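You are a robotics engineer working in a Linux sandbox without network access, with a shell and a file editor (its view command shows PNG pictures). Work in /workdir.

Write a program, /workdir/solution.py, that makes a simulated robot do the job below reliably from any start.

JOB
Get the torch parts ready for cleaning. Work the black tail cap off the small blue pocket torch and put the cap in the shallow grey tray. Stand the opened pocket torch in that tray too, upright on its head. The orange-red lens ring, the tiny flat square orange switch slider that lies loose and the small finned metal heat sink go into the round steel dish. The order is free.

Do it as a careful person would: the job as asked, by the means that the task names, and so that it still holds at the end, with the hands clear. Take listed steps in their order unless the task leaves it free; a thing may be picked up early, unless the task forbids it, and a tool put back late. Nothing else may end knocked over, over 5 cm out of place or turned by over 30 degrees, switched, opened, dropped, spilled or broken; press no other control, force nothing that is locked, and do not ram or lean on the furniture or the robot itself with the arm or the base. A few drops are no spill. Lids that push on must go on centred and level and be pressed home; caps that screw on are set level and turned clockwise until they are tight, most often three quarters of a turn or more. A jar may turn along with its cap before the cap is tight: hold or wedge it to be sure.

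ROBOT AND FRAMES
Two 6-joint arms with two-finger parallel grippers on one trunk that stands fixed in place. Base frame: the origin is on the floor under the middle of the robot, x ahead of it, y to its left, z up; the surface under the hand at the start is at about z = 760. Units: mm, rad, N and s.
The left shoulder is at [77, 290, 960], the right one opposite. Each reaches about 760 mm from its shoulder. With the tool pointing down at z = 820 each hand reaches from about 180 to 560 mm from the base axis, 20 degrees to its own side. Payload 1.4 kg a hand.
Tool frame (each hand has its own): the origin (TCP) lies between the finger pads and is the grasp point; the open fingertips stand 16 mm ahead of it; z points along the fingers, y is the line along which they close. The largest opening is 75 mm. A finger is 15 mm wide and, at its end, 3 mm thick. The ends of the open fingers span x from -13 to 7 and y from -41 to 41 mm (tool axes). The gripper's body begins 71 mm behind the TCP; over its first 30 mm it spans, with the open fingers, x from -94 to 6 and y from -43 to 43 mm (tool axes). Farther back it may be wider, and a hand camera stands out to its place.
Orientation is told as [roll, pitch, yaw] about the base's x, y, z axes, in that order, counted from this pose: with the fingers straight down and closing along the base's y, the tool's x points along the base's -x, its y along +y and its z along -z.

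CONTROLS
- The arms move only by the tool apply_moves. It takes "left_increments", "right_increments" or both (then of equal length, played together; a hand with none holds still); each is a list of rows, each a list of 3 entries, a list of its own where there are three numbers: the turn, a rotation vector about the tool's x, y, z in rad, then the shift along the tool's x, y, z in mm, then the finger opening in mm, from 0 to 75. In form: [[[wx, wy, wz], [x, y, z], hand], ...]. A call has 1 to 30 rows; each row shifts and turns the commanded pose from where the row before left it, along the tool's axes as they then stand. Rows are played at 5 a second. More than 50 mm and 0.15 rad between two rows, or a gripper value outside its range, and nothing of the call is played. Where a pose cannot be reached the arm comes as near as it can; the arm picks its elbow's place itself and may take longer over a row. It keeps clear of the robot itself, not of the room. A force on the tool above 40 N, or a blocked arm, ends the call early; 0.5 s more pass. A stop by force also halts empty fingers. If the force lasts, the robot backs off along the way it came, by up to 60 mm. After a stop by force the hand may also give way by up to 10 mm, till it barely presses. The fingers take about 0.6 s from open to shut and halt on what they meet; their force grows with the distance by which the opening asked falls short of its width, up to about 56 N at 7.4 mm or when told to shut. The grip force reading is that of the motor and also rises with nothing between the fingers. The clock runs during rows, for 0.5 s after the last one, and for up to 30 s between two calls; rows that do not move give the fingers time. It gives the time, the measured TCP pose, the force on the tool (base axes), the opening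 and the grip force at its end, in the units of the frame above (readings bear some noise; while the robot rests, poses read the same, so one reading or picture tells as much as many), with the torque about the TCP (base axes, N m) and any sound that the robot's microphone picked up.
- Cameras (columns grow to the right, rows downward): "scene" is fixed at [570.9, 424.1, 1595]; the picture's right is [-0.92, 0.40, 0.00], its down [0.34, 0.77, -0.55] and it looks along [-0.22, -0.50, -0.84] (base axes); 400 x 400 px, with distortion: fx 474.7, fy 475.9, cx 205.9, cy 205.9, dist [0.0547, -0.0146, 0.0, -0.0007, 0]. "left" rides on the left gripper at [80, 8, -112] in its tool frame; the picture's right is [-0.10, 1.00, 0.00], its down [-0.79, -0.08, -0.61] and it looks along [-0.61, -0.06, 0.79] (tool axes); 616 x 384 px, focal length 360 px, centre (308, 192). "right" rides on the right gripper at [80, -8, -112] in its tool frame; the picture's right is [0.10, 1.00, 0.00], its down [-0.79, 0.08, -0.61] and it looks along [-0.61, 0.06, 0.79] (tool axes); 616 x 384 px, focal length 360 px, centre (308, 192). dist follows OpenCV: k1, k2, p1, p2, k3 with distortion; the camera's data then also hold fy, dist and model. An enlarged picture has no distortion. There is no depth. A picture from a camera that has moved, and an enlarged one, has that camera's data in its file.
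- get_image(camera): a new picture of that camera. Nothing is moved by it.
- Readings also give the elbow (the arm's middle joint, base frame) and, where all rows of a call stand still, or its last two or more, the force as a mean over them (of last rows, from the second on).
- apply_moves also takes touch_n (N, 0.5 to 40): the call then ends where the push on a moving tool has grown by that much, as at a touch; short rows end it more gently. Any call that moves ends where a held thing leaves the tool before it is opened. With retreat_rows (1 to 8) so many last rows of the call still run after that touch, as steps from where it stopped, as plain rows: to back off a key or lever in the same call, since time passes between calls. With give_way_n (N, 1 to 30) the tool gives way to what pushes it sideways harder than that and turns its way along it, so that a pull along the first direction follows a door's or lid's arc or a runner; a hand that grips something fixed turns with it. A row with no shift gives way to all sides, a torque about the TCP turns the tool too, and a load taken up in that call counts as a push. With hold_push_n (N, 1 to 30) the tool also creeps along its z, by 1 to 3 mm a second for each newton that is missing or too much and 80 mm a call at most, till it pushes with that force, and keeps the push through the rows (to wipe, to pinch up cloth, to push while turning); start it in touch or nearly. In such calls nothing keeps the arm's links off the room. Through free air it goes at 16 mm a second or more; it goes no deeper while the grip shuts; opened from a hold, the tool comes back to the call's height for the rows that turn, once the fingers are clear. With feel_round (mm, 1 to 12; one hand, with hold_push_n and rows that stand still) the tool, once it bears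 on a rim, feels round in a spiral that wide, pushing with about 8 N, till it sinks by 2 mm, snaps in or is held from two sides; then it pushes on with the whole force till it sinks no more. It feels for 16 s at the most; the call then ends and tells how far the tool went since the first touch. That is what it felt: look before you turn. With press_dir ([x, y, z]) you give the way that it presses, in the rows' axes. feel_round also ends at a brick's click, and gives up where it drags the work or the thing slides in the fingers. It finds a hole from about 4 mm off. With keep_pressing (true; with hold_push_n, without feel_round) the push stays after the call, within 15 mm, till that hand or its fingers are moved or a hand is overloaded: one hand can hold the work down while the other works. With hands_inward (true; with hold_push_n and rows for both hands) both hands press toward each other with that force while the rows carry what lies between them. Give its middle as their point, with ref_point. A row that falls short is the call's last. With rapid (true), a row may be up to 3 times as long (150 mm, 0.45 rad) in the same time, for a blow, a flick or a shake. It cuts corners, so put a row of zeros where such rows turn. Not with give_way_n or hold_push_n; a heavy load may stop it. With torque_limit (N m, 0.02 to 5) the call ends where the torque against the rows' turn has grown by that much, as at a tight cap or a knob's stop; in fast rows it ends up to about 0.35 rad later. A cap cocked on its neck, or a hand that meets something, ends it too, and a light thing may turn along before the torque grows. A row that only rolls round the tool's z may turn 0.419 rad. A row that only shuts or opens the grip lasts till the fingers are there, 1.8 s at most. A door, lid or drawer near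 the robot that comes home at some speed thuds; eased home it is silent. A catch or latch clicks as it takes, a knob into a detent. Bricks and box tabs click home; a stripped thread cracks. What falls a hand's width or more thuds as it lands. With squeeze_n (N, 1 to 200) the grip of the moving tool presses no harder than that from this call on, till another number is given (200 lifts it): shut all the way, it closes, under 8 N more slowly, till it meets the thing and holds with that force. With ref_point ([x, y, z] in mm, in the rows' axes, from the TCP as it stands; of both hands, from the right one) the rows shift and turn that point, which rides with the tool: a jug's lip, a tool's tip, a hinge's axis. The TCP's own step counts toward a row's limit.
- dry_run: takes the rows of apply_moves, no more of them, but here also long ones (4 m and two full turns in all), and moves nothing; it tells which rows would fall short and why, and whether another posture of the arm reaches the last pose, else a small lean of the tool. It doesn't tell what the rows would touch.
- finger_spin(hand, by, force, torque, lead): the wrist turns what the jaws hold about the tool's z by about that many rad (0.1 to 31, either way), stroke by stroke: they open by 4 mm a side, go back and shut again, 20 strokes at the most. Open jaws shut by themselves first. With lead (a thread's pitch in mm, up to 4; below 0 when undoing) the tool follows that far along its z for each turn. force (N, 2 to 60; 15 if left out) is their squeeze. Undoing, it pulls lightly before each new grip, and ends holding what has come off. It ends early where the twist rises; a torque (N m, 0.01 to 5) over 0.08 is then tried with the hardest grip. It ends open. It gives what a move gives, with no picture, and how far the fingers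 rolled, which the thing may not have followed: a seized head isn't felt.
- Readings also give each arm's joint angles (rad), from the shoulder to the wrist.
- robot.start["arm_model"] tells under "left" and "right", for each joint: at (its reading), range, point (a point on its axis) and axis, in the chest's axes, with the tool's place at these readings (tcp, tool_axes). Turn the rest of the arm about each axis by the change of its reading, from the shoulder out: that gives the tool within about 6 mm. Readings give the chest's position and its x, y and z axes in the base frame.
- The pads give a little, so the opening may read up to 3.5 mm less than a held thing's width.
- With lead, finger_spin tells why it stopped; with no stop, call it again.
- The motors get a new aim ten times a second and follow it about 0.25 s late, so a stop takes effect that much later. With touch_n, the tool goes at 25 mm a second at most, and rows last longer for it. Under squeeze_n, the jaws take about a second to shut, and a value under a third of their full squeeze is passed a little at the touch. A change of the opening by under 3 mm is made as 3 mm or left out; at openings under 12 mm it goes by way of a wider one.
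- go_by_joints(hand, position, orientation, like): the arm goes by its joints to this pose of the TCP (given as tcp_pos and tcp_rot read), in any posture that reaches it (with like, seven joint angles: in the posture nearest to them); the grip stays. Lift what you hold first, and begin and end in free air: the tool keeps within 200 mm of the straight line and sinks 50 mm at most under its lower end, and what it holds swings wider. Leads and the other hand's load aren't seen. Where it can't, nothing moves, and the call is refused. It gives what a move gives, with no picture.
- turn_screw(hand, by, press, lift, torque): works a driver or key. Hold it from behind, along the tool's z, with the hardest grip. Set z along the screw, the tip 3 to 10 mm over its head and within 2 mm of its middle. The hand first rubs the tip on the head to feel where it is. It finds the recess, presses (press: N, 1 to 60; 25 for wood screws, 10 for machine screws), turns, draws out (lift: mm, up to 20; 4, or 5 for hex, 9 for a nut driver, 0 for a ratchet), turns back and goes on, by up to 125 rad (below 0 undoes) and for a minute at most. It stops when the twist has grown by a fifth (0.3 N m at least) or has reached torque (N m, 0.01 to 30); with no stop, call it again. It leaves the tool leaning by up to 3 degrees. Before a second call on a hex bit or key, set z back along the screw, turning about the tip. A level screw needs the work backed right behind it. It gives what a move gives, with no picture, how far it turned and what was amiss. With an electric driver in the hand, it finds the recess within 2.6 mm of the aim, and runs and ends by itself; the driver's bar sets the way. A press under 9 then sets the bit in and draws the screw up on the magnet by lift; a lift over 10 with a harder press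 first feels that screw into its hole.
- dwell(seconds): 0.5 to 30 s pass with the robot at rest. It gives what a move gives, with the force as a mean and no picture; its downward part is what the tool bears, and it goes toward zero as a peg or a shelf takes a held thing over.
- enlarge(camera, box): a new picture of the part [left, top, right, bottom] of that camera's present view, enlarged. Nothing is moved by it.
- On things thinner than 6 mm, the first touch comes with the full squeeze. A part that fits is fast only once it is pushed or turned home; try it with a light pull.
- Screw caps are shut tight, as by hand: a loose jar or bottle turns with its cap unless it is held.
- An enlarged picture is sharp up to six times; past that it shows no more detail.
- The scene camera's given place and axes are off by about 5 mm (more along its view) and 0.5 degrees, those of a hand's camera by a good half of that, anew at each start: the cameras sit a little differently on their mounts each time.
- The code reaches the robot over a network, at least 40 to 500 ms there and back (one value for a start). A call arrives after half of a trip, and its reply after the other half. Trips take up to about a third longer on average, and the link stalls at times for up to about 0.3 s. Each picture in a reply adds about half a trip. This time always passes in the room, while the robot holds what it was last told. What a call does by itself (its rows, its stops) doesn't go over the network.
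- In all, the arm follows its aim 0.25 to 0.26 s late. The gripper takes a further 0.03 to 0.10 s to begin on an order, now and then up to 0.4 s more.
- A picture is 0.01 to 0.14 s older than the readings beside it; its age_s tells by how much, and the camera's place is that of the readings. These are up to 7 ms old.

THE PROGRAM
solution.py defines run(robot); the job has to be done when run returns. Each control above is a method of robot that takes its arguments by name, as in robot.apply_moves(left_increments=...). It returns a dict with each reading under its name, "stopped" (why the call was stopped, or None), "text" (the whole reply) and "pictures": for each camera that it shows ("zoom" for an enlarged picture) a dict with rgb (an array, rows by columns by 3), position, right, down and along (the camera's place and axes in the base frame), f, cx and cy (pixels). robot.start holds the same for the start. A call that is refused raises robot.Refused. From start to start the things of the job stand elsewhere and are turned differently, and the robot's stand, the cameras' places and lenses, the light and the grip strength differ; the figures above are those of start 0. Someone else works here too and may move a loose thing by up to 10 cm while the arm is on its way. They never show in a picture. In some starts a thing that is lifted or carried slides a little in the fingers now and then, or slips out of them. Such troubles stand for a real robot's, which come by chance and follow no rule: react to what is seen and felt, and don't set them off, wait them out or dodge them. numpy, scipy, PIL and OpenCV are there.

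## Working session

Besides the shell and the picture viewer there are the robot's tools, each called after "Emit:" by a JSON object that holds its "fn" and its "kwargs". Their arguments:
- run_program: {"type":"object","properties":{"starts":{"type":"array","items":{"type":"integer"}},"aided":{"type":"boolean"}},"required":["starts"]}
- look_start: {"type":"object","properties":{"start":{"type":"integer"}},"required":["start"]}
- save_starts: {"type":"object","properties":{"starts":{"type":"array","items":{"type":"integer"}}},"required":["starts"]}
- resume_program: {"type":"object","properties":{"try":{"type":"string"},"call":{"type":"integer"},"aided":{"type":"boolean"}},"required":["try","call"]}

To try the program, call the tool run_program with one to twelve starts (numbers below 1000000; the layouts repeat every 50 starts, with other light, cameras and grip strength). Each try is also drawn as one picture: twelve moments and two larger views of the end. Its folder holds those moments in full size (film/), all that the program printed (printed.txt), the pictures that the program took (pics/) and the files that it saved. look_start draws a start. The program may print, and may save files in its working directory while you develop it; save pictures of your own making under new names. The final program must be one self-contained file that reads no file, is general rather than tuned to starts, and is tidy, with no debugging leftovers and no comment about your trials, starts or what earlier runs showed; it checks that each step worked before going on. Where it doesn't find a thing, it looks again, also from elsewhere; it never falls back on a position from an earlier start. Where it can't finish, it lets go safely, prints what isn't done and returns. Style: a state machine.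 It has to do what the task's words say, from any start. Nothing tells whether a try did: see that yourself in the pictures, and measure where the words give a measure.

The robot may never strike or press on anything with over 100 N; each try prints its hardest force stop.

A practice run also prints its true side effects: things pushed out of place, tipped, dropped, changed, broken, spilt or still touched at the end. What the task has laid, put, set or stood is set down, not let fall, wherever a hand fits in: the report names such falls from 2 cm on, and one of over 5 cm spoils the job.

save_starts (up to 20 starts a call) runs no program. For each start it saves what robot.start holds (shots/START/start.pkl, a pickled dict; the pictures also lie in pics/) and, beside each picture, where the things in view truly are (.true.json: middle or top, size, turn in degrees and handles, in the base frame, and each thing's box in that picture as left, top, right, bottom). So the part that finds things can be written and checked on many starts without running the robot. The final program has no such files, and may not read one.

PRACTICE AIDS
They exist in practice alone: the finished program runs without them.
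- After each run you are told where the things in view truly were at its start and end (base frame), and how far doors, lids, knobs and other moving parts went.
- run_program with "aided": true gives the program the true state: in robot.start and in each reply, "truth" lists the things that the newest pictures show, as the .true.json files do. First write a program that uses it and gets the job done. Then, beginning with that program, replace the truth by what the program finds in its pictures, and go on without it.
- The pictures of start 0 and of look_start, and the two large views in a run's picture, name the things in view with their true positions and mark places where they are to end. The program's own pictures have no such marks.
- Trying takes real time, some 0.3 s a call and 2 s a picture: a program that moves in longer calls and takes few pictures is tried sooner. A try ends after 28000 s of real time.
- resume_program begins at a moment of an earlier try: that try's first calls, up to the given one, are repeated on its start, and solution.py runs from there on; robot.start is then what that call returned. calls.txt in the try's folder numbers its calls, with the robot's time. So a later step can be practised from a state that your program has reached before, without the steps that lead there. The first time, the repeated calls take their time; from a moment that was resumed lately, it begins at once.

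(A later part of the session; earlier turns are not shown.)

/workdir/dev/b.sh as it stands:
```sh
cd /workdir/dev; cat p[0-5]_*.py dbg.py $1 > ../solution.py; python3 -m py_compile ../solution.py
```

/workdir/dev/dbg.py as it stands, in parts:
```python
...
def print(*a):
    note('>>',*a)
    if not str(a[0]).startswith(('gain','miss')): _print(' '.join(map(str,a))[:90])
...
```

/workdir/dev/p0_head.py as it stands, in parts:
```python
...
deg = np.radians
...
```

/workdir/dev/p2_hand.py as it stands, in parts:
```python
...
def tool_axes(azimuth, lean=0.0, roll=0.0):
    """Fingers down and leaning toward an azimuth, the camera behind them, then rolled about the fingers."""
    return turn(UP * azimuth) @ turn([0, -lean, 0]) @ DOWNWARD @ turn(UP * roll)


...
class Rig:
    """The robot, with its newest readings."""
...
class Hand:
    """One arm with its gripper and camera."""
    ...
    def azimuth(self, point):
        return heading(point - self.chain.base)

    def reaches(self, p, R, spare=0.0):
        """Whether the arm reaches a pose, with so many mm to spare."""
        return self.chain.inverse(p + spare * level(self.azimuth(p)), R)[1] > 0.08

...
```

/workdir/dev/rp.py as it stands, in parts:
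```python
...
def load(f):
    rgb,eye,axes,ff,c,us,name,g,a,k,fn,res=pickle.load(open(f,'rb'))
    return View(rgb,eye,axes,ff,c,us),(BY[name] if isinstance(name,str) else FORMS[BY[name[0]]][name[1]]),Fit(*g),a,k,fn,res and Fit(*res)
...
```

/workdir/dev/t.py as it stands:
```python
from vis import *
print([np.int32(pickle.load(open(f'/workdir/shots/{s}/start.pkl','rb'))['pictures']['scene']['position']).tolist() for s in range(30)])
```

```bash
cd /workdir/dev; cat p5_job.py
```

```text
# ---------------------------------------------------------------- the job

NAMES = {CAPPED_TORCH: "the pocket torch", OPEN_TORCH: "the opened pocket torch", CAP: "the tail cap",
         SLIDER: "the switch slider", HEAT_SINK: "the heat sink", RING: "the lens ring",
         DISH: "the steel dish", TRAY: "the tray"}
PARTS = (SLIDER, HEAT_SINK, RING)
GOALS = {CAP: TRAY, CAPPED_TORCH: TRAY, OPEN_TORCH: TRAY, SLIDER: DISH, HEAT_SINK: DISH, RING: DISH}
SQUEEZE = {CAP: 45.0, CAPPED_TORCH: 200.0, OPEN_TORCH: 200.0, SLIDER: 20.0, HEAT_SINK: 30.0, RING: 20.0}
MOST_EFFORT = 12

# Places of the left hand (the right one's are mirrored): out of the fixed camera's way, the same with a load
# and therefore over the table, and to look from (with the tool's azimuth).
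PARKING = np.array([[230.0, 400.0, 980.0], [260.0, 190.0, 1000.0]])
WAITING = np.array([[430.0, 420.0, 930.0], [430.0, 140.0, 930.0]])
LOOKOUTS = [([300.0, 130.0, 1000.0], 0), ([300.0, 320.0, 1000.0], 0), ([460.0, 330.0, 950.0], -60),
            ([400.0, 120.0, 930.0], -20)]

# The torch is opened in the air, tilted, with the left hand on its head and the right hand on its tail.
MEETING, MEETING_AZIMUTH, MEETING_TILT = np.array([460.0, -30.0, 850.0]), deg(60), deg(40)
MEETING_AXIS = -tool_axes(MEETING_AZIMUTH, MEETING_TILT)[:, 2]
HEAD_GRIP_AXES = turn(MEETING_AXIS * deg(30)) @ (tool_axes(MEETING_AZIMUTH, MEETING_TILT)[:, ::-1] * [1, -1, 1])
ASIDE = np.array([0.0, 100.0, 10.0])
STROKE, MOST_STROKES, TEST_PULL = (deg(90), deg(-45)), 10, 16.0
IN_HAND = [10, 10, 10, 0.2, 0.2, 0.2]


class Job:
    """A state machine: each state is a method that does one step, checks it and returns the next state.

    A state whose check fails raises Trouble, which leads to the state `recover`.
    """

    def __init__(self, robot):
        self.rig = Rig(robot)
        self.troubles = Trouble, robot.Refused, np.linalg.LinAlgError, cv2.error, ValueError
        self.left, self.right = self.hands = Hand(self.rig, "left"), Hand(self.rig, "right")
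        self.overview = Overview(self.rig)
        self.torch = self.thing = CAPPED_TORCH  # the torch as it is now, and the thing that is being dealt with
        self.hand = self.right                  # the hand that deals with it
        self.seen = {}                          # thing: (form, fit), for those that rest
        self.placed = set()                     # things that were seen in their vessel from close by
        self.effort = Counter()                 # tries and setbacks, by thing
        self.tail = None                        # the torch in the left hand, as the right hand's camera sees it
        self.strokes = 0

    def run(self):
        state = self.prepare
        while state:
            try:
                state = state()
            except self.troubles as trouble:
                print(f"{state.__name__}: {trouble}")
                self.effort[self.thing] += 1
                state = self.recover if self.effort[self.thing] < 2 * MOST_EFFORT else self.finish

    # ------------------------------------------------------------ looking

    def prepare(self):
        for hand in self.hands:
            if not hand.calibrate_camera():
                hand.grip(Hand.OPEN - 25)
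                hand.calibrate_camera()
        return self.survey

    def survey(self):
        """Finds what is not in a hand with the fixed camera, a second time with the arms elsewhere if need be."""
        loads = [hand.load for hand in self.hands]
        self.seen = {}
        for choice in (0, 1):
            for hand in self.hands:
                self.park(hand, choice)
            view = self.overview.look()
            for thing in (TRAY, DISH, self.torch, RING, HEAT_SINK, CAP, SLIDER):
                if thing not in loads and not (thing is CAP and self.torch.capped):
                    self.find(thing, self.overview, view, 0.3)
            if all(thing in self.seen or thing in loads for thing in (TRAY, DISH, *self.open_tasks())):
                break
        return self.choose

    def search(self):
        """Looks with the hands' cameras for the thing in question or its vessel."""
        vessel = GOALS[self.thing]
        sought = self.thing if vessel in self.seen else vessel
        if sought in PARTS and self.look_into_dish(self.left):
            return self.choose
        for hand in (self.left, self.right) if vessel is DISH else (self.right, self.left):
            for place, azimuth in [] if hand.load else LOOKOUTS:
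                hand.asked_opening = Hand.OPEN
                hand.fly(place * hand.mirror, tool_axes(deg(azimuth) * hand.mirror[1]))
                if self.find(sought, hand, hand.look(), 6.0):
                    self.park(hand)
                    return self.choose
            self.park(hand)
        self.effort[self.thing] += MOST_EFFORT // 3
        raise Trouble(f"{NAMES[sought]} is not to be seen")

    def find(self, thing, camera, view, height_doubt):
        """Notes where a thing rests, and hides it in the view. Returns whether it was found."""
        hidden_in_dish = thing in PARTS and thing in self.placed
        found = self.seen.get(thing) or find_thing(camera, view, [thing] if hidden_in_dish else FORMS[thing],
                                                   height_doubt)
        if found is None:
            return False
        if thing is self.torch and camera is self.overview and not any(hand.load is CAP for hand in self.hands):
            index = FORMS[thing].index(found[0])
            self.seen.pop(thing, None)
            thing = self.torch = CAPPED_TORCH if has_cap(view, *found) else OPEN_TORCH
            found = FORMS[thing][index], found[1]
        self.seen[thing] = found
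        if not isinstance(thing, Vessel):
            view.hide(*found)
        return True

    def look_into_dish(self, hand):
        """Checks from above whether the part in question lies in the dish."""
        dish = self.where(DISH)
        hand.asked_opening = Hand.OPEN
        hand.fly(*viewing_pose(hand, dish.p, hand.azimuth(dish.p), 5))
        dish = self.sight(hand, DISH, dish, 45)
        if shows_in_dish(hand.look(dish.p + DISH.middle, DISH.radius), self.thing, dish):
            self.placed.add(self.thing)
        return self.thing in self.placed

    @staticmethod
    def sight(hand, form, guess, within, height_doubt=6.0):
        """A resting thing as the hand's camera sees it."""
        view = hand.look(guess.place(form.middle), max(form.radius, form.top / 2) + within + 10)
        if hand.load:
            view.hide(hand.load, hand.carried)
        fit = locate(view, form, guess, within, height_doubt, known=True)
        if fit is None or flat_distance(fit.p, guess.p) > 1.5 * within:
            raise Trouble(f"{NAMES[form.thing]} is not where it was")
        return fit

    def sight_held(self, hand, guess):
        """The torch in either hand as this hand's camera sees it."""
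        for radius in (90, 200):
            view = hand.look(guess.place(self.torch.middle), radius)
            fit = find_coloured(view, self.torch, guess, IN_HAND, 45, on_table=False)
            if fit:
                return fit
        raise Trouble(f"{NAMES[self.torch]} is not to be seen in the hand")

    # ------------------------------------------------------------ deciding

    def where(self, thing):
        if thing not in self.seen:
            raise Trouble(f"{NAMES[thing]} is not to be seen")
        return self.seen[thing][1]

    def others(self, *but):
        return [found for thing, found in self.seen.items() if thing not in but]

    def is_done(self, thing):
        if thing not in self.seen or GOALS[thing] not in self.seen:
            return thing in self.placed
        (form, fit), vessel = self.seen[thing], GOALS[thing]
        return vessel.holds(self.where(vessel).local(fit.p)) > 6 and (form is OPEN_TORCH or thing is not self.torch)

    def open_tasks(self):
        things = (CAPPED_TORCH, *PARTS) if self.torch.capped else (CAP, OPEN_TORCH, *PARTS)
        return [thing for thing in things if not self.is_done(thing)]

    def choose(self):
        """Goes on with what a hand holds, or else turns to the next thing."""
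        for self.hand in (self.right, self.left):
            if self.hand.load:
                self.thing = self.hand.load
                return self.next_with_load()
        tasks = [thing for thing in self.open_tasks() if self.effort[thing] < MOST_EFFORT]
        if not tasks:
            return self.finish
        self.thing = min(tasks, key=lambda thing: self.effort[thing] // 4)
        self.placed.discard(self.thing)
        return self.take if self.thing in self.seen and GOALS[self.thing] in self.seen else self.search

    def next_with_load(self):
        hand = self.hand
        if self.effort[self.thing] >= MOST_EFFORT:
            return self.lay_aside
        if GOALS[self.thing] not in self.seen:
            return self.search
        if self.thing is not self.torch:
            return self.put
        if hand is self.left and np.linalg.norm(hand.held.p - HEAD_PAD) < 25 and hand.held.axis[0] < -0.8:
            return self.face_cap if self.torch.capped else self.take_barrel
        if hand is self.right and hand.held.axis[2] < -0.5 and hand.held.axis[0] < 0.3:
            return self.hand_over if self.torch.capped else self.put
        return self.lay_aside

    # ------------------------------------------------------------ taking

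    def take(self):
        """Picks up the thing in question from where it rests."""
        self.effort[self.thing] += 1
        form, fit = self.seen[self.thing]
        hands = self.hands if self.thing in PARTS else self.hands[::-1]
        way = best_way(ways_to_take(hands, form, fit), self.others(self.thing))
        if way is None:
            raise Trouble(f"{NAMES[self.thing]} is out of reach")
        self.hand = hand = way.hand
        self.park(self.other(hand))
        hand.asked_opening = way.opening
        p, R = way.pose()
        hand.fly(drawn_back(p, R, max(CRUISE, p[2] + 70)), R)
        fit = (self.reach_for_tail if isinstance(form, Torch) else self.reach_down)(way, form, fit)
        hand.grasp(self.thing, fit.carrying(form.posture), way.grip.width, SQUEEZE[self.thing], way.lean)
        del self.seen[self.thing]
        p, R = hand.pose
        hand.move(p + UP * 40 - R[:, 2] * (0 if hand.reaches(p + UP * 40, R, 30) else 25), R)
        hand.check_load()
        return self.choose

    def reach_for_tail(self, way, torch, fit):
        """Brings the open fingers round the standing torch's upper end, looking on the way."""
        hand = way.hand
        for step, back in enumerate((35, 0, 0, 0, 0)):
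            fit = self.sight(hand, torch, fit, 20 if step else 50)
            if step > 1 and np.linalg.norm(fit.place(way.grip.anchor) - hand.p - hand.R @ TAIL_PAD) < 3:
                break
            R = swing(UP, fit.axis) @ way.pose()[1]
            hand.move(fit.p - R @ way.point - R[:, 2] * back, R, 5.0 if back else 2.0)
        return fit

    def reach_down(self, way, form, fit):
        """Stands the open fingers on the table beside a low thing. Returns how it will lie between them."""
        hand, grip = way.hand, way.grip

        def aim():
            way.spot = fit.place(grip.anchor)
            if not form.round:
                way.azimuth += wrapped(fit.yaw + grip.twist - way.azimuth, np.pi)
            return way.pose()

        fit = self.sight(hand, form, fit, 50)
        p, R = aim()
        hand.move(drawn_back(p, R, p[2] + form.top + 25), R)
        fit = self.sight(hand, form, fit, 20)
        for tries_left in (3, 2, 1, 0):
            p, R = aim()
            hand.move(p + UP * 12, R, 2.5)
            if not hand.touch_down(12):
                raise Trouble("the table was not felt")
            eye, table = hand.eye, (hand.p + hand.R @ TOE)[2]
            fit = Fit(eye + (fit.p - eye) * (eye[2] - table) / (eye[2] - fit.p[2]), fit.R)
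            try:
                fit = self.sight(hand, form, fit, 15, 0.5 if form.top < 25 else 6.0)
            except Trouble:
                break
            miss = (aim()[0] - hand.p) * [1, 1, 0]
            print("miss", miss, table - TABLE, np.degrees(wrapped(way.azimuth - heading(-hand.R[:, 0]))))
            if not tries_left or (abs(miss @ level(way.azimuth)) < 3.5 and np.linalg.norm(miss) < 5):
                break
            hand.move(hand.p + UP * 14, hand.R, 6.0)
        R = turn(-UP * grip.skew) @ fit.R
        return Fit(fit.place(grip.anchor) - R @ grip.anchor, R)

    # ------------------------------------------------------------ opening the torch

    def hand_over(self):
        """The left hand takes the torch, by its head, from the right one."""
        giver, taker = self.right, self.left
        self.present(giver, tool_axes(MEETING_AZIMUTH, MEETING_TILT + giver.load_lean))
        giver.note_load(self.sight_held(giver, giver.carried))
        torch, R = giver.carried, HEAD_GRIP_AXES
        taker.asked_opening = Hand.OPEN
        taker.fly(torch.place(UP * HEAD_GRIP) - R @ HEAD_PAD - R[:, 2] * 75, R)
        torch = self.close_in(taker, torch, HEAD_GRIP, HEAD_PAD, lambda fit: swing(R[:, 0], -fit.axis) @ R, (40, 0))
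        taker.grasp(self.torch, torch, 35, SQUEEZE[self.torch], 0.0)
        giver.release(Hand.OPEN)
        giver.move(giver.p - giver.R[:, 2] * 65, giver.R)
        taker.check_load()
        return self.choose

    @staticmethod
    def present(hand, R):
        """Holds the torch at the meeting place, with the tool turned about like this."""
        R = swing(R @ hand.held.axis, MEETING_AXIS) @ R
        p = MEETING - R @ hand.held.p
        if np.linalg.norm(hand.p - p) > 35 or np.linalg.norm(turn_vector(hand.R.T @ R)) > 0.3:
            hand.fly(p, R)
        hand.check_load()

    def face_torch(self, lean):
        """Brings the right hand before the tail of the torch in the left hand. Returns the tool's axes there."""
        self.right.rise()
        self.present(self.left, HEAD_GRIP_AXES)
        self.tail, R = self.left.carried, tool_axes(MEETING_AZIMUTH, MEETING_TILT + lean)
        self.right.asked_opening = 60.0
        self.right.fly(self.tail.place(UP * (self.torch.top - 8)) - R @ TAIL_PAD - R[:, 2] * 65, R)
        return R

    def close_in(self, hand, torch, height, pad, axes, distances):
        """Brings the tool's pad point to a height on the axis of the torch in the other hand, looking on the way."""
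        for step in range(len(distances) + 3):
            torch = self.sight_held(hand, torch)
            target, R = torch.place(UP * height), axes(torch)
            if step >= len(distances) and np.linalg.norm(target - hand.p - hand.R @ pad) < 2.7:
                break
            back = distances[min(step, len(distances) - 1)]
            hand.move(target - R @ pad - R[:, 2] * back, R, 5.0 if back else 1.8)
        return torch

    @staticmethod
    def twist_pose(torch, roll, back=0.0):
        """The right tool on the torch's axis with its fingertips round the cap."""
        R = swing(MEETING_AXIS, torch.axis) @ tool_axes(MEETING_AZIMUTH, MEETING_TILT, roll)
        return torch.place(UP * (TWIST_GRIP + back)) - R @ TWIST_PAD, R

    def roll_round(self, start, end):
        rolls = np.linspace(start, end, int(abs(end - start) / 0.13) + 2)[1:]
        self.right.run([self.twist_pose(self.tail, roll) for roll in rolls])

    def face_cap(self):
        self.face_torch(deg(30))
        self.tail = self.sight_held(self.right, self.tail)
        self.right.travel(*self.twist_pose(self.tail, STROKE[0], 30))
        self.strokes = 0
        return self.twist_cap

    def twist_cap(self):
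        """Grips the cap and turns it anticlockwise by one stroke."""
        hand = self.right
        self.left.check_load()
        self.tail = self.close_in(hand, self.tail, TWIST_GRIP, TWIST_PAD,
                                  lambda fit: self.twist_pose(fit, STROKE[0])[1], (0,) if self.strokes else (15, 0))
        hand.grasp(CAP, self.tail.carrying(Fit(UP * Torch.BARREL_END)), 24.7, SQUEEZE[CAP], deg(10))
        self.strokes += 1
        self.roll_round(*STROKE)
        return self.pull_cap

    def pull_cap(self):
        """Tries with a light pull whether the cap is off, and else lets go of it for another stroke."""
        hand, axis = self.right, self.tail.axis
        apart = (hand.p - self.left.p) @ axis
        hand.move(hand.p + axis * TEST_PULL, hand.R)
        hand.check_load()
        self.left.check_load()
        print("gain", round((hand.p - self.left.p) @ axis - apart, 1), hand.opening)
        if (hand.p - self.left.p) @ axis - apart > 0.55 * TEST_PULL:
            self.torch = self.left.load = OPEN_TORCH
            hand.move(hand.p + axis * 35, hand.R)
            self.sight_held(hand, self.tail)
            return self.choose
        hand.move(hand.p - axis * TEST_PULL, hand.R)
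        hand.release(60.0)
        if self.strokes >= MOST_STROKES:
            raise Trouble("the cap does not come off")
        self.roll_round(*STROKE[::-1])
        return self.twist_cap

    def take_barrel(self):
        """The right hand takes the opened torch from the left one, at a lean with which it can stand it in the tray."""
        hand, giver = self.right, self.left
        way = best_way([Way(hand, spot, hand.azimuth(spot) + deg(side), deg(lean),
                            tail_grip_point(BARREL_GRIP, deg(lean)), 60, cost + abs(lean - 28) + abs(side) / 3)
                        for (spot, cost), lean, side in product(self.tray_spots(), range(25, 46, 5), (-30, 0, 30))],
                       self.others())
        if way is None:
            raise Trouble("the tray is out of reach")
        R = self.face_torch(way.lean)
        torch = self.close_in(hand, self.tail, BARREL_GRIP, TAIL_PAD,
                              lambda fit: swing(MEETING_AXIS, fit.axis) @ R, (30, 0))
        hand.grasp(self.torch, torch, 24, SQUEEZE[self.torch], way.lean)
        giver.release(Hand.OPEN)
        giver.move(giver.p - giver.R[:, 2] * 75, giver.R)
        self.park(giver)
        hand.check_load()
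        return self.choose

    # ------------------------------------------------------------ setting down

    def tray_spots(self):
        """Free spots on the tray's floor, with their costs: best toward its ends."""
        tray = self.where(TRAY)
        spots = [(tray.place([x, y, TRAY.floor]), 0.1 * (45 - abs(x) + abs(y)))
                 for x in (-45, -20, 0, 20, 45) for y in (-20, 0, 20)]
        return [(spot, cost + sum(max(65 - flat_distance(spot, fit.p), 0) for _, fit in self.others(TRAY)))
                for spot, cost in spots]

    def way_into_vessel(self):
        hand, thing = self.hand, self.thing
        if thing is self.torch:
            lean = np.degrees(hand.load_lean)
            return best_way(ways_to_put(hand, self.tray_spots(), [lean], lean, 36), self.others())
        if thing is CAP:
            return best_way(ways_to_put(hand, self.tray_spots(), range(10, 46, 5), 10, 20), self.others())
        floor = self.where(DISH).p + UP * (DISH.floor + 1)
        best = {SLIDER: 8, HEAT_SINK: -8, RING: 4}[thing]
        spots = [(floor + level(hand.azimuth(floor)) * ahead, abs(ahead - best)) for ahead in range(-8, 9, 4)]
        return best_way(ways_to_put(hand, spots, range(15, 51, 5), 20, 9), self.others(*PARTS))

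    def put(self):
        """Sets the load down in its vessel and looks whether it is there."""
        hand, thing, vessel = self.hand, self.thing, GOALS[self.thing]
        way = self.way_into_vessel()
        if way is None:
            return self.hand_over if thing is self.torch else self.lay_aside
        if hand is self.right and self.left.load and flat_distance(self.left.p, MEETING) < 60:
            self.left.move(self.left.p + ASIDE, self.left.R)
        fit = self.where(vessel)
        spot = fit.local(way.spot)
        hand.fly(*viewing_pose(hand, fit.p, way.azimuth, 55 if vessel is TRAY else 0))
        hand.check_load()
        fit = self.sight(hand, vessel, fit, 50)
        hand.travel(*self.resting_pose(way, fit.place(spot) + UP * (vessel.top + 20)), 8.0)
        closer = self.sight(hand, vessel, fit, 20)
        fit = closer if vessel is DISH else fit
        load = self.set_down(way, fit.place(spot), vessel.top + 20)
        if vessel is DISH:
            if not self.look_into_dish(hand):
                raise Trouble(f"{NAMES[thing]} is not to be seen in the dish")
        else:
            self.sight(hand, thing, load, 25)
            self.placed.add(thing)
            self.seen[thing] = thing, Fit(way.spot)
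        return self.choose if self.other(hand).load else self.survey

    def resting_pose(self, way, spot):
        """The tool's pose at which its load rests on the spot. A torch that is to stand is looked at and set upright."""
        hand, R = way.hand, way.pose()[1]
        if hand.load is self.torch and (R @ hand.held.axis)[2] > 0.7:
            hand.note_load(self.sight_held(hand, hand.carried))
            R = swing(R @ hand.held.axis, UP) @ R
        return spot - R @ hand.resting_point(R), R

    def set_down(self, way, spot, lift):
        """Lowers the load until it rests, lets go and lifts the hand. Returns where the load was left."""
        hand = way.hand
        p, R = self.resting_pose(way, spot)
        hand.move(p + UP * 22, R, 4.0)
        if not hand.touch_down(22):
            raise Trouble(f"nothing was felt under {NAMES[hand.load]}")
        hand.check_load()
        left_at = hand.p + hand.R @ hand.resting_point(hand.R)
        print("miss down", left_at - spot, np.degrees(hand.carried.axis))
        hand.release(way.opening)
        hand.move(hand.p + UP * lift, R)
        return Fit(left_at)

    def lay_aside(self):
        """Sets the load down on a free spot that both hands reach; a lying torch with its head toward the left arm."""
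        hand = self.hand
        spots = [np.array([x, y, TABLE]) for x in range(420, 511, 30) for y in range(-240, 241, 30)]
        spots = [(spot, max(flat_distance(spot, h.chain.base) for h in self.hands) / 5) for spot in spots
                 if DISH not in self.seen or flat_distance(spot, self.where(DISH).p) > DISH.radius]
        lean = np.degrees(hand.load_lean)
        ways = ways_to_put(hand, spots, [lean], lean, 25, range(-90, 91, 30))
        for way in ways if hand.load is self.torch else ():
            tail = way.pose()[1] @ hand.held.axis
            if tail[2] < 0.7:
                way.cost += 60 * max(angle_between(tail, level(self.left.azimuth(way.spot))) - deg(40), 0) ** 2
        way = best_way(ways, self.others())
        if way is None:
            raise Trouble(f"there is no room for {NAMES[self.thing]}")
        self.park(self.other(hand))
        hand.fly(*self.resting_pose(way, way.spot + UP * 70))
        self.set_down(way, way.spot, 50)
        return self.survey

    # ------------------------------------------------------------ setbacks and the end

    def other(self, hand):
        return self.left if hand is self.right else self.right

    @staticmethod
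    def park(hand, choice=0):
        place = (WAITING if hand.load else PARKING)[choice] * hand.mirror
        if np.linalg.norm(hand.p - place) > 25:
            hand.fly(place, tool_axes(hand.azimuth(place), hand.load_lean if hand.load else 0.0))

    def recover(self):
        """Works out what the hands still hold, and draws the empty ones back."""
        on_cap = self.right.load is CAP and self.torch.capped
        for hand in self.hands:
            if not hand.holds():
                hand.load = None
        if on_cap and self.left.load and self.right.load:
            return self.pull_cap if self.effort[self.thing] < MOST_EFFORT else self.finish
        if on_cap and self.right.load:
            self.sort_out_cap()
        elif on_cap and self.left.load:
            self.torch = self.left.load = OPEN_TORCH
        if self.left.load is self.right.load:
            self.right.load = None
        for hand in self.hands:
            if not hand.load and np.linalg.norm(hand.p - PARKING[0] * hand.mirror) > 25:
                hand.release(hand.opening + 20)
                hand.move(hand.p - hand.R[:, 2] * 50, hand.R)
        return self.survey

    def sort_out_cap(self):
        """The left hand has lost the torch while the right one had the cap: sees whether the torch hangs on it."""
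        hand = self.right
        try:
            hand.note_load(self.sight_held(hand, hand.carried.carrying(Fit(-UP * Torch.BARREL_END))))
            hand.load, hand.load_lean = CAPPED_TORCH, 0.0
        except Trouble:
            self.torch = OPEN_TORCH

    def finish(self):
        """Lets go of whatever is still held, clears the hands away and tells what is not done."""
        if self.left.load and self.right.load is CAP and self.torch.capped:
            self.right.load = None
        for hand in (self.right, self.left):
            try:
                if hand.holds():
                    self.park(hand, 1)
                    hand.touch_down(hand.carried.place(hand.load.hull)[:, 2].min() - TABLE)
                hand.release(Hand.OPEN)
                self.park(hand)
            except self.troubles as trouble:
                print(f"finish: {trouble}")
        for thing in self.open_tasks():
            if thing is CAPPED_TORCH:
                print("not done: the pocket torch is not opened, and it and its cap are not in the tray")
            else:
                print(f"not done: {NAMES[thing]} is not in {NAMES[GOALS[thing]]}, or was not seen there")
        return None


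def run(robot):
    Job(robot).run()
```

```bash
cd /workdir/dev; cat dbg.py; cat tr.sh; cat rp.py | head -70; cat t6.py; ls; ls ../runs | tail -15
```

```text
# ======== DEV ONLY
import pickle,os,sys
np.set_printoptions(precision=1,suppress=True,linewidth=200)
LOG=[];_call=Rig.call;OUT=open('trace.txt','w');_print=print
def note(*a): _print(len(LOG),*a,file=OUT,flush=True)
def print(*a):
    note('>>',*a)
    if not str(a[0]).startswith(('gain','miss')): _print(' '.join(map(str,a))[:90])
def call(self,control,**k):
    r=_call(self,control,**k);LOG.append((control,k,{a:b for a,b in r.items() if a!='pictures'}))
    if 'left_tcp_pos' in r:
        extra=[l for l in r['text'].split('\n') if not l.startswith(('left','right','chest','clock'))]
        for h in ('left','right'):
            if h+'_increments' in k: note('   ',h[0],len(k[h+'_increments']),np.array(r[h+'_tcp_pos']),'F',r[h+'_force'],'op',r[h+'_opening'],r[h+'_grasp_force'],r['clock'],'push' if 'hold_push_n' in k else '',extra or '')
    return r
Rig.call=call
def draw(view,items,g=.7):
    im=(255*np.clip(view.rgb[:,:,::-1]/230,0,1)**g).astype(np.uint8).copy()
    e=cv2.morphologyEx(np.uint8(view.usable),cv2.MORPH_GRADIENT,np.ones((2,2),np.uint8))>0; im[e]=(0,120,0)
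    for shape,fit in items:
        if fit is None: continue
        for ch,P,T,O in shape.outline(fit.local(view.eye)):
            for u in view.project(fit.place(P)):
                cv2.circle(im,tuple(np.int32(np.clip(u,-5000,5000)*8).tolist()),5,{'blue':(0,255,255),'dark':(255,0,255)}.get(ch,(0,255,0)),-1,shift=3)
    return im
os.makedirs('dbg',exist_ok=True);DEPTH=[0]
def spy(fn):
    def w(view,shape,guess,*a,**k):
        DEPTH[0]+=1
        try: f=fn(view,shape,guess,*a,**k)
        finally: DEPTH[0]-=1
        if DEPTH[0]==0:
            fi=FORMS[shape.thing].index(shape);n=NAMES[shape.thing].split()[-1]+(str(fi) if fi else '');base=f'dbg/{len(LOG):03d}_{n}'
            note(' see',n,None if f is None else (f.p,'d',f.p-guess.p,np.degrees(f.axis)[:2],round(np.degrees(f.yaw)),round(float(f.support),2)))
            cv2.imwrite(base+'.jpg',draw(view,[(shape,f)]))
            if view.rgb.shape[1]<=616 or f is None or isinstance(shape.thing,Torch):
                pickle.dump((np.uint8(np.clip(view.rgb,0,255)),view.eye,view.axes,view.f,view.centre,view.usable,(NAMES[shape.thing],fi),(guess.p,guess.R),a,k,fn.__name__,f and (f.p,f.R)),open(base+'.pkl','wb'))
        return f
    return w
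locate,find_coloured=spy(locate),spy(find_coloured)
_best=best_way
def best_way(ways,obs):
    w=_best(ways,obs)
    if w: note(' way',w.hand.side,w.spot,'az',round(np.degrees(w.azimuth)),round(np.degrees(w.azimuth-w.hand.azimuth(w.spot))),'lean',round(np.degrees(w.lean)),'op %.0f'%w.opening,'gap %.0f'%w.clearance(obs),w.grip and (round(w.grip.width),round(np.degrees(w.grip.skew))))
    return w
_hc,_sd=has_cap,shows_in_dish
def has_cap(view,form,fit):
    note(' capmatch %.2f'%colour_match(view,CAP,fit.carrying(form.posture).carrying(Fit(UP*76))));return _hc(view,form,fit)
def shows_in_dish(view,part,dish):
    r=_sd(view,part,dish);note(' indish',NAMES[part],r);base=f'dbg/{len(LOG):03d}_indish';cv2.imwrite(base+'.jpg',draw(view,[(DISH,dish)]))
    pickle.dump((np.uint8(np.clip(view.rgb,0,255)),view.eye,view.axes,view.f,view.centre,view.usable,(NAMES[part],0),(dish.p,dish.R),(),{},'indish',None),open(base+'.pkl','wb'));return r
def wrap(name):
    fn=getattr(Job,name)
    def w(self):
        note('==',name,NAMES[self.thing][4:]);return fn(self)
    w.__name__=name;setattr(Job,name,w)
for n in 'prepare survey search take hand_over face_cap twist_cap pull_cap take_barrel put lay_aside recover finish'.split(): wrap(n)
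_run=run
def run(robot):
    try: _run(robot)
    finally: pickle.dump(LOG,open('log.pkl','wb'))
# usage: tr.sh run start [from to]
grep -v '^[0-9]*     [lr] ' /workdir/runs/$(printf %03d $1)_start$2/trace.txt | awk -v a=${3:-0} -v b=${4:-99999} '$1>=a&&$1<=b' | sed 's/array//g; s/[][(),'"'"']//g; s/  */ /g' | cut -c1-150
# replay a saved find
import sys,pickle,glob,os
src=''.join(open(f).read() for f in sorted(glob.glob('/workdir/dev/p[0-5]_*.py')))
exec(src)
np.set_printoptions(precision=2,suppress=True,linewidth=200)
BY={v:k for k,v in NAMES.items()}
def load(f):
    rgb,eye,axes,ff,c,us,name,g,a,k,fn,res=pickle.load(open(f,'rb'))
    return View(rgb,eye,axes,ff,c,us),(BY[name] if isinstance(name,str) else FORMS[BY[name[0]]][name[1]]),Fit(*g),a,k,fn,res and Fit(*res)
def draw(view,items,g=.7):
    im=(255*np.clip(view.rgb[:,:,::-1]/230,0,1)**g).astype(np.uint8).copy()
    e=cv2.morphologyEx(np.uint8(view.usable),cv2.MORPH_GRADIENT,np.ones((2,2),np.uint8))>0; im[e]=(0,120,0)
    for shape,fit in items:
        if fit is None: continue
        for ch,P,T,O in shape.outline(fit.local(view.eye)):
            for u in view.project(fit.place(P)):
                cv2.circle(im,tuple(np.int32(np.clip(u,-5000,5000)*8).tolist()),5,{'blue':(0,255,255),'dark':(255,0,255)}.get(ch,(0,255,0)),-1,shift=3)
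    return im
def sheet(ims,cols,out='/tmp/m.png',s=1.0):
    h=max(i.shape[0] for i in ims);w=max(i.shape[1] for i in ims);rows=(len(ims)+cols-1)//cols
    M=np.zeros((rows*h,cols*w,3),np.uint8)
    for k,i in enumerate(ims): M[k//cols*h:k//cols*h+i.shape[0],k%cols*w:k%cols*w+i.shape[1]]=i
    cv2.imwrite(out,cv2.resize(M,None,fx=s,fy=s,interpolation=cv2.INTER_AREA))
def label(im,t): cv2.putText(im,t,(4,16),0,.55,(0,0,255),1);return im
def scatter(x,y,c=None,t='',w=290,h=220,xl=None,yl=None):
    im=np.full((h,w,3),255,np.uint8);xl=xl or max(np.abs(x).max(),1e-6)*1.05;yl=yl or max(np.abs(y).max(),1e-6)*1.05
    cv2.line(im,(w//2,0),(w//2,h),(200,200,200));cv2.line(im,(0,h//2),(w,h//2),(200,200,200));cv2.rectangle(im,(0,0),(w-1,h-1),(0,0,0))
    for i,(a,b) in enumerate(zip(x,y)): cv2.circle(im,(int(w/2+a/xl*w/2),int(h/2-b/yl*h/2)),2,(0,0,255) if c is not None and c[i] else (200,0,0),-1)
    cv2.putText(im,f'{t} x{xl:.3g} y{yl:.3g}',(3,12),0,.42,(0,0,0),1);return im
TN={SLIDER:'switch cap',HEAT_SINK:'used heat sink',CAP:'torch tail cap',RING:'lens ring',DISH:'steel dish',TRAY:'parts tray',CAPPED_TORCH:'pocket torch',OPEN_TORCH:'pocket torch'}
_L={}
def log(d):
    if d not in _L: _L[d]=pickle.load(open(d+'/log.pkl','rb'))
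    return _L[d]
def truth(d,n,name):
    for c,k,r in log(d)[:n][::-1]:
        for t in r.get('truth') or []:
            if t['name']==name and 'centre' in t: return t
from sysid import *
def show(d,h,name,a,b):
    L=log('/workdir/runs/'+d)
    for n in range(a,b+1):
        c,k,r=L[n-1]
        if c!='apply_moves' or h+'_increments' not in k: continue
        t=[t for t in r['truth'] if t['name']==name];p,R=pose(r,h)
        print(n,len(k[h+'_increments']),p.round(0),'op',r[h+'_opening'],r[h+'_grasp_force'],r['clock'],t and ((R.T@(t[0]['centre']-p)).round(1),t[0].get('tilt'),t[0]['centre']),r['stopped'] or '',[l for l in r['text'].split('\n') if 'sound' in l or 'hear' in l])
if __name__=='__main__':
  for s in (17,18):
    L=log(f'/workdir/runs/017_start{s}');n=[i+1 for i,(c,k,r) in enumerate(L) if r.get('stopped')][0]
    show(f'017_start{s}','right','pocket torch',n-3,n+2)
  L=log(f'/workdir/runs/017_start15');n=[i+1 for i,(c,k,r) in enumerate(L) if r.get('stopped')][0]
  show('017_start15','left','switch cap',125,n+1)
__pycache__
a.png
b.png
b.sh
boxpnp.py
dbg.py
e1.py
e2.py
e20.py
e3.py
e4.py
e5.py
e6.py
e7.py
first_ok.py
hands.png
kin.py
lib0.py
m.py
mont.py
old17
p0_head.py
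p1_view.py
p2_hand.py
p3_scene.py
p4_plan.py
p5_job.py
rp.py
scene0.png
scene1.png
sysid.py
sysid2.py
t.py
t1.py
t2.py
t3.py
t4.py
t5.py
t6.py
t7.py
t8.py
tab.py
tr.sh
v016.py
vis.py
016_start5
016_start6
016_start7
016_start8
016_start9
017_start11
017_start12
017_start13
017_start14
017_start15
017_start16
017_start17
017_start18
017_start19
017_start20
```

```bash
cd /workdir/dev; cat > /tmp/r.py <<'E'
from rp import *
st=pickle.load(open('/workdir/shots/0/start.pkl','rb'))
class R_: start=st
rig=Rig(R_);h=Hand(rig,'left')
for p in ([430,420,930],[430,140,930],[420,170,910],[425,150,910],[430,140,900],[420,420,910],[425,190,915]):
    p=np.array(p,float)
    print(p,[[int(h.reaches(p,tool_axes(h.azimuth(p),deg(l)),s)) for s in (0,15,30,45)] for l in (0,5,10,45)])
E
PYTHONPATH=. python3 /tmp/r.py
```

```text
Traceback (most recent call last):
  File "/tmp/r.py", line 1, in <module>
    from rp import *
  File "/workdir/dev/rp.py", line 4, in <module>
    exec(src)
    ~~~~^^^^^
  File "<string>", line 8, in <module>
ModuleNotFoundError: No module named 'cv2'
```

```bash
cd /workdir/dev; echo $PYTHONPATH; cp /tmp/r.py t.py; python3 t.py
```

```text
[430. 420. 930.] [[1, 1, 1, 0], [1, 1, 1, 1], [1, 1, 1, 1], [1, 1, 1, 1]]
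[430. 140. 930.] [[1, 1, 0, 0], [1, 1, 1, 1], [1, 1, 1, 1], [1, 1, 1, 1]]
[420. 170. 910.] [[1, 1, 1, 1], [1, 1, 1, 1], [1, 1, 1, 1], [1, 1, 1, 1]]
[425. 150. 910.] [[1, 1, 1, 0], [1, 1, 1, 1], [1, 1, 1, 1], [1, 1, 1, 1]]
[430. 140. 900.] [[1, 1, 1, 0], [1, 1, 1, 1], [1, 1, 1, 1], [1, 1, 1, 1]]
[420. 420. 910.] [[1, 1, 1, 1], [1, 1, 1, 1], [1, 1, 1, 1], [1, 1, 1, 1]]
[425. 190. 915.] [[1, 1, 1, 1], [1, 1, 1, 1], [1, 1, 1, 1], [1, 1, 1, 1]]
```

```bash
cd /workdir/dev; sed -i 's/^WAITING = .*/WAITING = np.array([[420.0, 420.0, 910.0], [420.0, 170.0, 910.0]])/' p5_job.py; sh b.sh
```

```text
(no output)
```

Emit:
{"fn": "run_program", "kwargs": {"starts": [17,18,15,19], "aided": true}}

```text
start 17: the program ran to its end; ended at 409 s after 266 calls; force stops 0; side effects: none; picture: runs/018_start17/film.png
truly, at the start (base frame, mm): pocket torch middle [474.0, -90.0, 798.0], turned 106.0 degrees; parts tray top [503.0, -250.0, 764.0], turned -176.0 degrees; lens ring middle [535.0, 9.0, 765.0], turned 93.0 degrees; steel dish middle [608.0, 173.0, 781.0], turned 41.0 degrees; switch cap middle [551.0, 70.0, 761.0], turned 135.0 degrees; used heat sink middle [606.0, 314.0, 766.0], turned 86.0 degrees; torch tail cap middle [474.0, -90.0, 844.0], turned 106.0 degrees; parts tray middle [503.0, -250.0, 772.0], turned -176.0 degrees
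truly, at the end (base frame, mm): pocket torch middle [552.0, -247.0, 802.0], turned 85.0 degrees; parts tray top [503.0, -251.0, 764.0], turned -175.0 degrees; lens ring middle [624.0, 166.0, 788.0], turned 114.0 degrees; steel dish middle [611.0, 172.0, 781.0], turned 40.0 degrees; switch cap middle [628.0, 165.0, 768.0], turned 170.0 degrees; used heat sink middle [622.0, 166.0, 776.0], turned 78.0 degrees; torch tail cap middle [474.0, -256.0, 772.0], turned 86.0 degrees; parts tray middle [503.0, -251.0, 772.0], turned -175.0 degrees
truly, parts that move: pocket torch switch slides from 0 (shut) to 6 (open) mm: -0 at the start, -0 to -0 on the way, -0 at the end; volume knob turns from 0 (shut) to 270 (open) degrees: 70 at the start, 70 to 70 on the way, 70 at the end; bass knob turns from -135 (shut) to 135 (open) degrees: -0 at the start, -0 to -0 on the way, -0 at the end; red clip jaw turns from 0 (shut) to 14 (open) degrees: -0 at the start, -0 to -0 on the way, -0 at the end; treble knob turns from -135 (shut) to 135 (open) degrees: 50 at the start, 50 to 50 on the way, 50 at the end; small black clip jaw turns from 0 (shut) to 14 (open) degrees: -0 at the start, -0 to -0 on the way, -0 at the end; cell tester sliding contact slides from 0 (shut) to 12 (open) mm: 0 at the start, 0 to 0 on the way, 0 at the end

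start 18: the program ran to its end; ended at 548 s after 397 calls; force stops 0; side effects: none; picture: runs/018_start18/film.png
truly, at the start (base frame, mm): pocket torch middle [571.0, -127.0, 798.0], turned -87.0 degrees; parts tray top [394.0, -312.0, 764.0], turned 65.0 degrees; lens ring middle [402.0, 88.0, 765.0], turned 0.0 degrees; steel dish middle [546.0, 167.0, 781.0], turned 65.0 degrees; switch cap middle [418.0, -16.0, 761.0], turned -19.0 degrees; used heat sink middle [480.0, 294.0, 766.0], turned 130.0 degrees; parts tray middle [394.0, -312.0, 772.0], turned 65.0 degrees; torch tail cap middle [571.0, -127.0, 844.0], turned -87.0 degrees; pocket torch switch middle [556.0, -128.0, 802.0], slid to -0.0 (shut 0.0, open 6.0); treble knob middle [649.0, 102.0, 771.0], turned to 50.0 degrees (shut -135.0, open 135.0); stylus middle [620.0, -351.0, 764.0], turned 75.0 degrees; bass knob middle [654.0, 83.0, 771.0], turned to -0.0 degrees (shut -135.0, open 135.0)
truly, at the end (base frame, mm): pocket torch middle [413.0, -268.0, 802.0], turned -176.0 degrees; parts tray top [394.0, -312.0, 764.0], turned 65.0 degrees; lens ring middle [549.0, 166.0, 788.0], turned 19.0 degrees; steel dish middle [546.0, 167.0, 781.0], turned 66.0 degrees; switch cap middle [557.0, 161.0, 768.0], turned -16.0 degrees; used heat sink middle [545.0, 167.0, 775.0], turned 163.0 degrees; torch tail cap middle [370.0, -349.0, 772.0], turned 163.0 degrees; parts tray middle [394.0, -312.0, 772.0], turned 65.0 degrees; pocket torch switch middle [412.0, -253.0, 806.0], slid to -0.0 (shut 0.0, open 6.0); sponge middle [470.0, 650.0, 776.0]
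truly, parts that move: pocket torch switch slides from 0 (shut) to 6 (open) mm: -0 at the start, -0 to 2.7 on the way, -0 at the end; treble knob turns from -135 (shut) to 135 (open) degrees: 50 at the start, 50 to 50 on the way, 50 at the end; bass knob turns from -135 (shut) to 135 (open) degrees: -0 at the start, -0 to -0 on the way, -0 at the end; red clip jaw turns from 0 (shut) to 14 (open) degrees: -0 at the start, -0 to -0 on the way, -0 at the end; torch slide switch slides from 0 (shut) to 4 (open) mm: 0 at the start, 0 to 0 on the way, 0 at the end; volume knob turns from 0 (shut) to 270 (open) degrees: 70 at the start, 70 to 70 on the way, 70 at the end; cell tester sliding contact slides from 0 (shut) to 12 (open) mm: 0 at the start, 0 to 0 on the way, 0 at the end; phone power button slides from 0 (shut) to 0 (open) mm: -0 at the start, -0 to -0 on the way, -0 at the end
hand_over: the right arm was stopped: stopped in row 3 (right hand): the held thing left t
take: the left arm was stopped: stopped in row 4 (left hand): the held thing left the tool

start 15: the program ran to its end; ended at 582 s after 385 calls; force stops 0; side effects: none; picture: runs/018_start15/film.png
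truly, at the start (base frame, mm): pocket torch middle [616.0, -211.0, 798.0], turned 151.0 degrees; parts tray top [468.0, -264.0, 764.0], turned -5.0 degrees; lens ring middle [386.0, -39.0, 765.0], turned -36.0 degrees; steel dish middle [613.0, 122.0, 781.0], turned -179.0 degrees; switch cap middle [453.0, 54.0, 761.0], turned -120.0 degrees; used heat sink middle [561.0, 268.0, 766.0], turned 7.0 degrees; parts tray middle [468.0, -264.0, 772.0], turned -5.0 degrees; torch tail cap middle [616.0, -211.0, 844.0], turned 151.0 degrees; pocket torch switch middle [623.0, -198.0, 802.0], slid to -0.0 (shut 0.0, open 6.0)
truly, at the end (base frame, mm): pocket torch middle [432.0, -260.0, 802.0], turned 144.0 degrees; parts tray top [468.0, -264.0, 764.0], turned -5.0 degrees; lens ring middle [624.0, 130.0, 782.0], turned -15.0 degrees; steel dish middle [627.0, 128.0, 781.0], turned -177.0 degrees; switch cap middle [648.0, 127.0, 768.0], turned -102.0 degrees; used heat sink middle [644.0, 130.0, 777.0], turned -12.0 degrees; parts tray middle [468.0, -264.0, 772.0], turned -5.0 degrees; torch tail cap middle [517.0, -263.0, 772.0], turned 150.0 degrees; sponge middle [520.0, 600.0, 776.0]
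truly, parts that move: pocket torch switch slides from 0 (shut) to 6 (open) mm: -0 at the start, -0 to -0 on the way, -0 at the end; red clip jaw turns from 0 (shut) to 14 (open) degrees: -0 at the start, -0 to -0 on the way, -0 at the end; volume knob turns from 0 (shut) to 270 (open) degrees: 70 at the start, 70 to 70 on the way, 70 at the end; bass knob turns from -135 (shut) to 135 (open) degrees: -0 at the start, -0 to -0 on the way, -0 at the end; treble knob turns from -135 (shut) to 135 (open) degrees: 50 at the start, 50 to 50 on the way, 50 at the end; cell tester sliding contact slides from 0 (shut) to 12 (open) mm: 0 at the start, 0 to 0 on the way, 0 at the end
put: the steel dish is not where it was
put: the steel dish is not where it was
put: the steel dish is not where it was
put: the steel dish is not where it was
put: the steel dish is not where it was
put: the steel dish is not where it was

start 19: the program ran to its end; ended at 541 s after 386 calls; force stops 0; side effects: none; picture: runs/018_start19/film.png
truly, at the start (base frame, mm): pocket torch middle [572.0, -144.0, 798.0], turned -20.0 degrees; parts tray top [528.0, -351.0, 764.0], turned 141.0 degrees; lens ring middle [475.0, -144.0, 765.0], turned -95.0 degrees; steel dish middle [636.0, 12.0, 781.0], turned 30.0 degrees; switch cap middle [578.0, 179.0, 761.0], turned -35.0 degrees; used heat sink middle [653.0, 171.0, 766.0], turned 136.0 degrees; torch tail cap middle [572.0, -144.0, 844.0], turned -20.0 degrees; pocket torch switch middle [567.0, -158.0, 802.0], slid to -0.0 (shut 0.0, open 6.0); parts tray middle [528.0, -351.0, 772.0], turned 141.0 degrees
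truly, at the end (base frame, mm): pocket torch middle [574.0, -367.0, 802.0], turned -45.0 degrees; parts tray top [530.0, -343.0, 764.0], turned 140.0 degrees; lens ring middle [630.0, 23.0, 775.0], turned -72.0 degrees; steel dish middle [632.0, 22.0, 781.0], turned 35.0 degrees; switch cap middle [636.0, 22.0, 768.0], turned -22.0 degrees; used heat sink middle [653.0, 171.0, 766.0], turned 136.0 degrees; torch tail cap middle [506.0, -312.0, 772.0], turned -40.0 degrees; parts tray middle [530.0, -343.0, 772.0], turned 140.0 degrees
truly, parts that move: pocket torch switch slides from 0 (shut) to 6 (open) mm: -0 at the start, -0 to -0 on the way, -0 at the end; volume knob turns from 0 (shut) to 270 (open) degrees: 70 at the start, 70 to 70 on the way, 70 at the end; bass knob turns from -135 (shut) to 135 (open) degrees: -0 at the start, -0 to -0 on the way, -0 at the end; red clip jaw turns from 0 (shut) to 14 (open) degrees: -0 at the start, -0 to -0 on the way, -0 at the end; treble knob turns from -135 (shut) to 135 (open) degrees: 50 at the start, 50 to 50 on the way, 50 at the end; small black clip jaw turns from 0 (shut) to 14 (open) degrees: -0 at the start, -0 to -0 on the way, -0 at the end
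take: the left fingers shut to 0.0 mm instead of 20
take: the left fingers shut to 0.0 mm instead of 20
take: the left fingers shut to 0.0 mm instead of 20
take: the heat sink is not where it was
take: the left fingers shut to 0.0 mm instead of 20
take: the left fingers shut to 0.0 mm instead of 20
not done: the heat sink is not in the steel dish, or was not seen there
```

```bash
cd /workdir/dev; sh tr.sh 18 19 | grep -n -A14 '== take heat' | head -90
```

```text
92:179 == take heat sink
93-179 way left 662. 176.1 760. az -44 -32 lean 40 op 45 gap 27 20 0
94-181 see sink 633.5 185.7 760. d -28.5 9.6 0. 0. 0. 136 0.53
95-183 see sink 632.3 187.8 760. d -1.2 2.1 0. 0. 0. 140 0.46
96-189 see sink None
97-190 >> take: the left fingers shut to 0.0 mm instead of 20
98-190 == recover heat sink
99-192 == survey heat sink
100-201 see tray 545.8 -335.2 760. d 40.8 -295.2 0. 0. 0. 140 0.68
101-201 see dish 638.2 23.6 760. d 133.2 63.6 0. 0. 0. 0 0.77
102-201 see torch 585.6 -364. 759.9 d 80.6 -324. -0.1 0. 0. 0 0.87
103-201 capmatch 0.09
104-201 see ring 487.6 -139.4 759.9 d -17.4 -99.4 -0.1 -0. -0. 1 0.9
105-202 see sink 662. 176.1 760. d 0. -0.9 0. 0. 0. 136 0.86
106-203 see cap 518.3 -308.5 759.7 d -0.7 -1.5 -0.3 -0.1 -0. 19 0.94
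--
108:204 == take heat sink
109-204 way left 662. 176.1 760. az -44 -32 lean 40 op 45 gap 27 20 0
110-206 see sink 633.5 185.7 760. d -28.5 9.6 0. 0. 0. 136 0.53
111-208 see sink 631.1 189. 760. d -2.4 3.3 0. 0. 0. 140 0.46
112-214 see sink None
113-215 >> take: the left fingers shut to 0.0 mm instead of 20
114-215 == recover heat sink
115-217 == survey heat sink
116-226 see tray 545.8 -335.2 760. d 40.8 -295.2 0. 0. 0. 140 0.68
117-226 see dish 638.2 23.6 760. d 133.2 63.6 0. 0. 0. 0 0.77
118-226 see torch 585.6 -364. 759.9 d 80.6 -324. -0.1 0. -0. 0 0.87
119-226 capmatch 0.09
120-226 see ring 487.6 -139.4 759.9 d -17.4 -99.4 -0.1 -0. -0. 1 0.9
121-227 see sink 662. 176.1 760. d 0. -0.9 0. 0. 0. 136 0.86
122-228 see cap 518.3 -308.5 759.7 d -0.7 -1.5 -0.3 -0.1 -0. -8 0.93
--
149:275 == take heat sink
150-275 way left 662. 176.1 760. az -44 -32 lean 40 op 45 gap 27 20 0
151-277 see sink 633.5 185.7 760. d -28.5 9.6 0. 0. 0. 136 0.54
152-279 see sink 632.3 187.8 760. d -1.2 2.1 0. 0. 0. 140 0.44
153-285 see sink None
154-286 >> take: the left fingers shut to 0.0 mm instead of 20
155-286 == recover heat sink
156-288 == survey heat sink
157-297 see tray 545.8 -335.2 760. d 40.8 -295.2 0. 0. 0. 140 0.67
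158-297 see dish 641.8 26. 760. d 136.8 66. 0. 0. 0. 0 0.81
159-297 see torch 585.6 -364. 759.9 d 80.6 -324. -0.1 0. 0. 0 0.88
160-297 capmatch 0.09
161-297 see ring 633.9 24.4 760.1 d 128.9 64.4 0.1 0.1 0.1 6 0.58
162-298 see sink 662. 176.1 760. d 0. -0.9 0. 0. 0. 136 0.86
163-299 see cap 518.2 -308.5 759.7 d -0.8 -1.5 -0.3 -0.1 -0. -2 0.94
--
169:304 == take heat sink
170-304 way left 662. 176.1 760. az -44 -32 lean 40 op 45 gap 27 20 0
171-306 see sink 633.5 186. 760. d -28.5 9.9 0. 0. 0. 136 0.53
172-308 see sink None
173-308 >> take: the heat sink is not where it was
174-308 == recover heat sink
175-310 == survey heat sink
176-319 see tray 545.8 -335.2 760. d 40.8 -295.2 0. 0. 0. 140 0.67
177-319 see dish 641.8 26. 760. d 136.8 66. 0. 0. 0. 0 0.81
178-319 see torch 585.6 -364. 759.9 d 80.6 -324. -0.1 0. -0. 0 0.88
179-319 capmatch 0.09
180-319 see ring 633.9 24.4 760.1 d 128.9 64.4 0.1 0.1 0.1 6 0.58
181-320 see sink 662. 176.1 760. d 0. -0.9 0. 0. 0. 136 0.86
182-321 see cap 518.3 -308.5 759.7 d -0.7 -1.5 -0.3 -0. -0.1 37 0.93
183-322 see slider None
--
188:326 == take heat sink
189-326 way left 662. 176.1 760. az -44 -32 lean 40 op 45 gap 27 20 0
190-328 see sink 633.2 186.6 760. d -28.8 10.5 0. 0. 0. 136 0.53
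191-330 see sink 631.4 188.4 760. d -1.8 1.8 0. 0. 0. 140 0.45
192-336 see sink None
193-337 >> take: the left fingers shut to 0.0 mm instead of 20
194-337 == recover heat sink
195-339 == survey heat sink
196-348 see tray 545.8 -335.2 760. d 40.8 -295.2 0. 0. 0. 140 0.68
197-348 see dish 641.8 26. 760. d 136.8 66. 0. 0. 0. 0 0.81
198-348 see torch 585.6 -363.9 759.9 d 80.6 -323.9 -0.1 0. -0. 0 0.88
199-348 capmatch 0.09
200-348 see ring 633.9 24.4 760.1 d 128.9 64.4 0.1 0.1 0.1 6 0.58
201-349 see sink 662. 176.1 760. d 0. -0.9 0. 0. 0. 136 0.86
202-350 see cap 518.2 -308.5 759.7 d -0.8 -1.5 -0.3 -0.1 -0. -19 0.94
--
208:355 == take heat sink
209-355 way left 662. 176.1 760. az -44 -32 lean 40 op 45 gap 27 20 0
210-357 see sink 632.6 186.9 760. d -29.4 10.8 0. 0. 0. 136 0.52
211-359 see sink 632.3 188.1 760. d -0.3 1.2 0. 0. 0. 140 0.44
212-365 see sink None
213-366 >> take: the left fingers shut to 0.0 mm instead of 20
214-366 == recover heat sink
215-368 == survey heat sink
216-377 see tray 545.8 -335.2 760. d 40.8 -295.2 0. 0. 0. 140 0.68
217-377 see dish 641.8 26. 760. d 136.8 66. 0. 0. 0. 0 0.81
```

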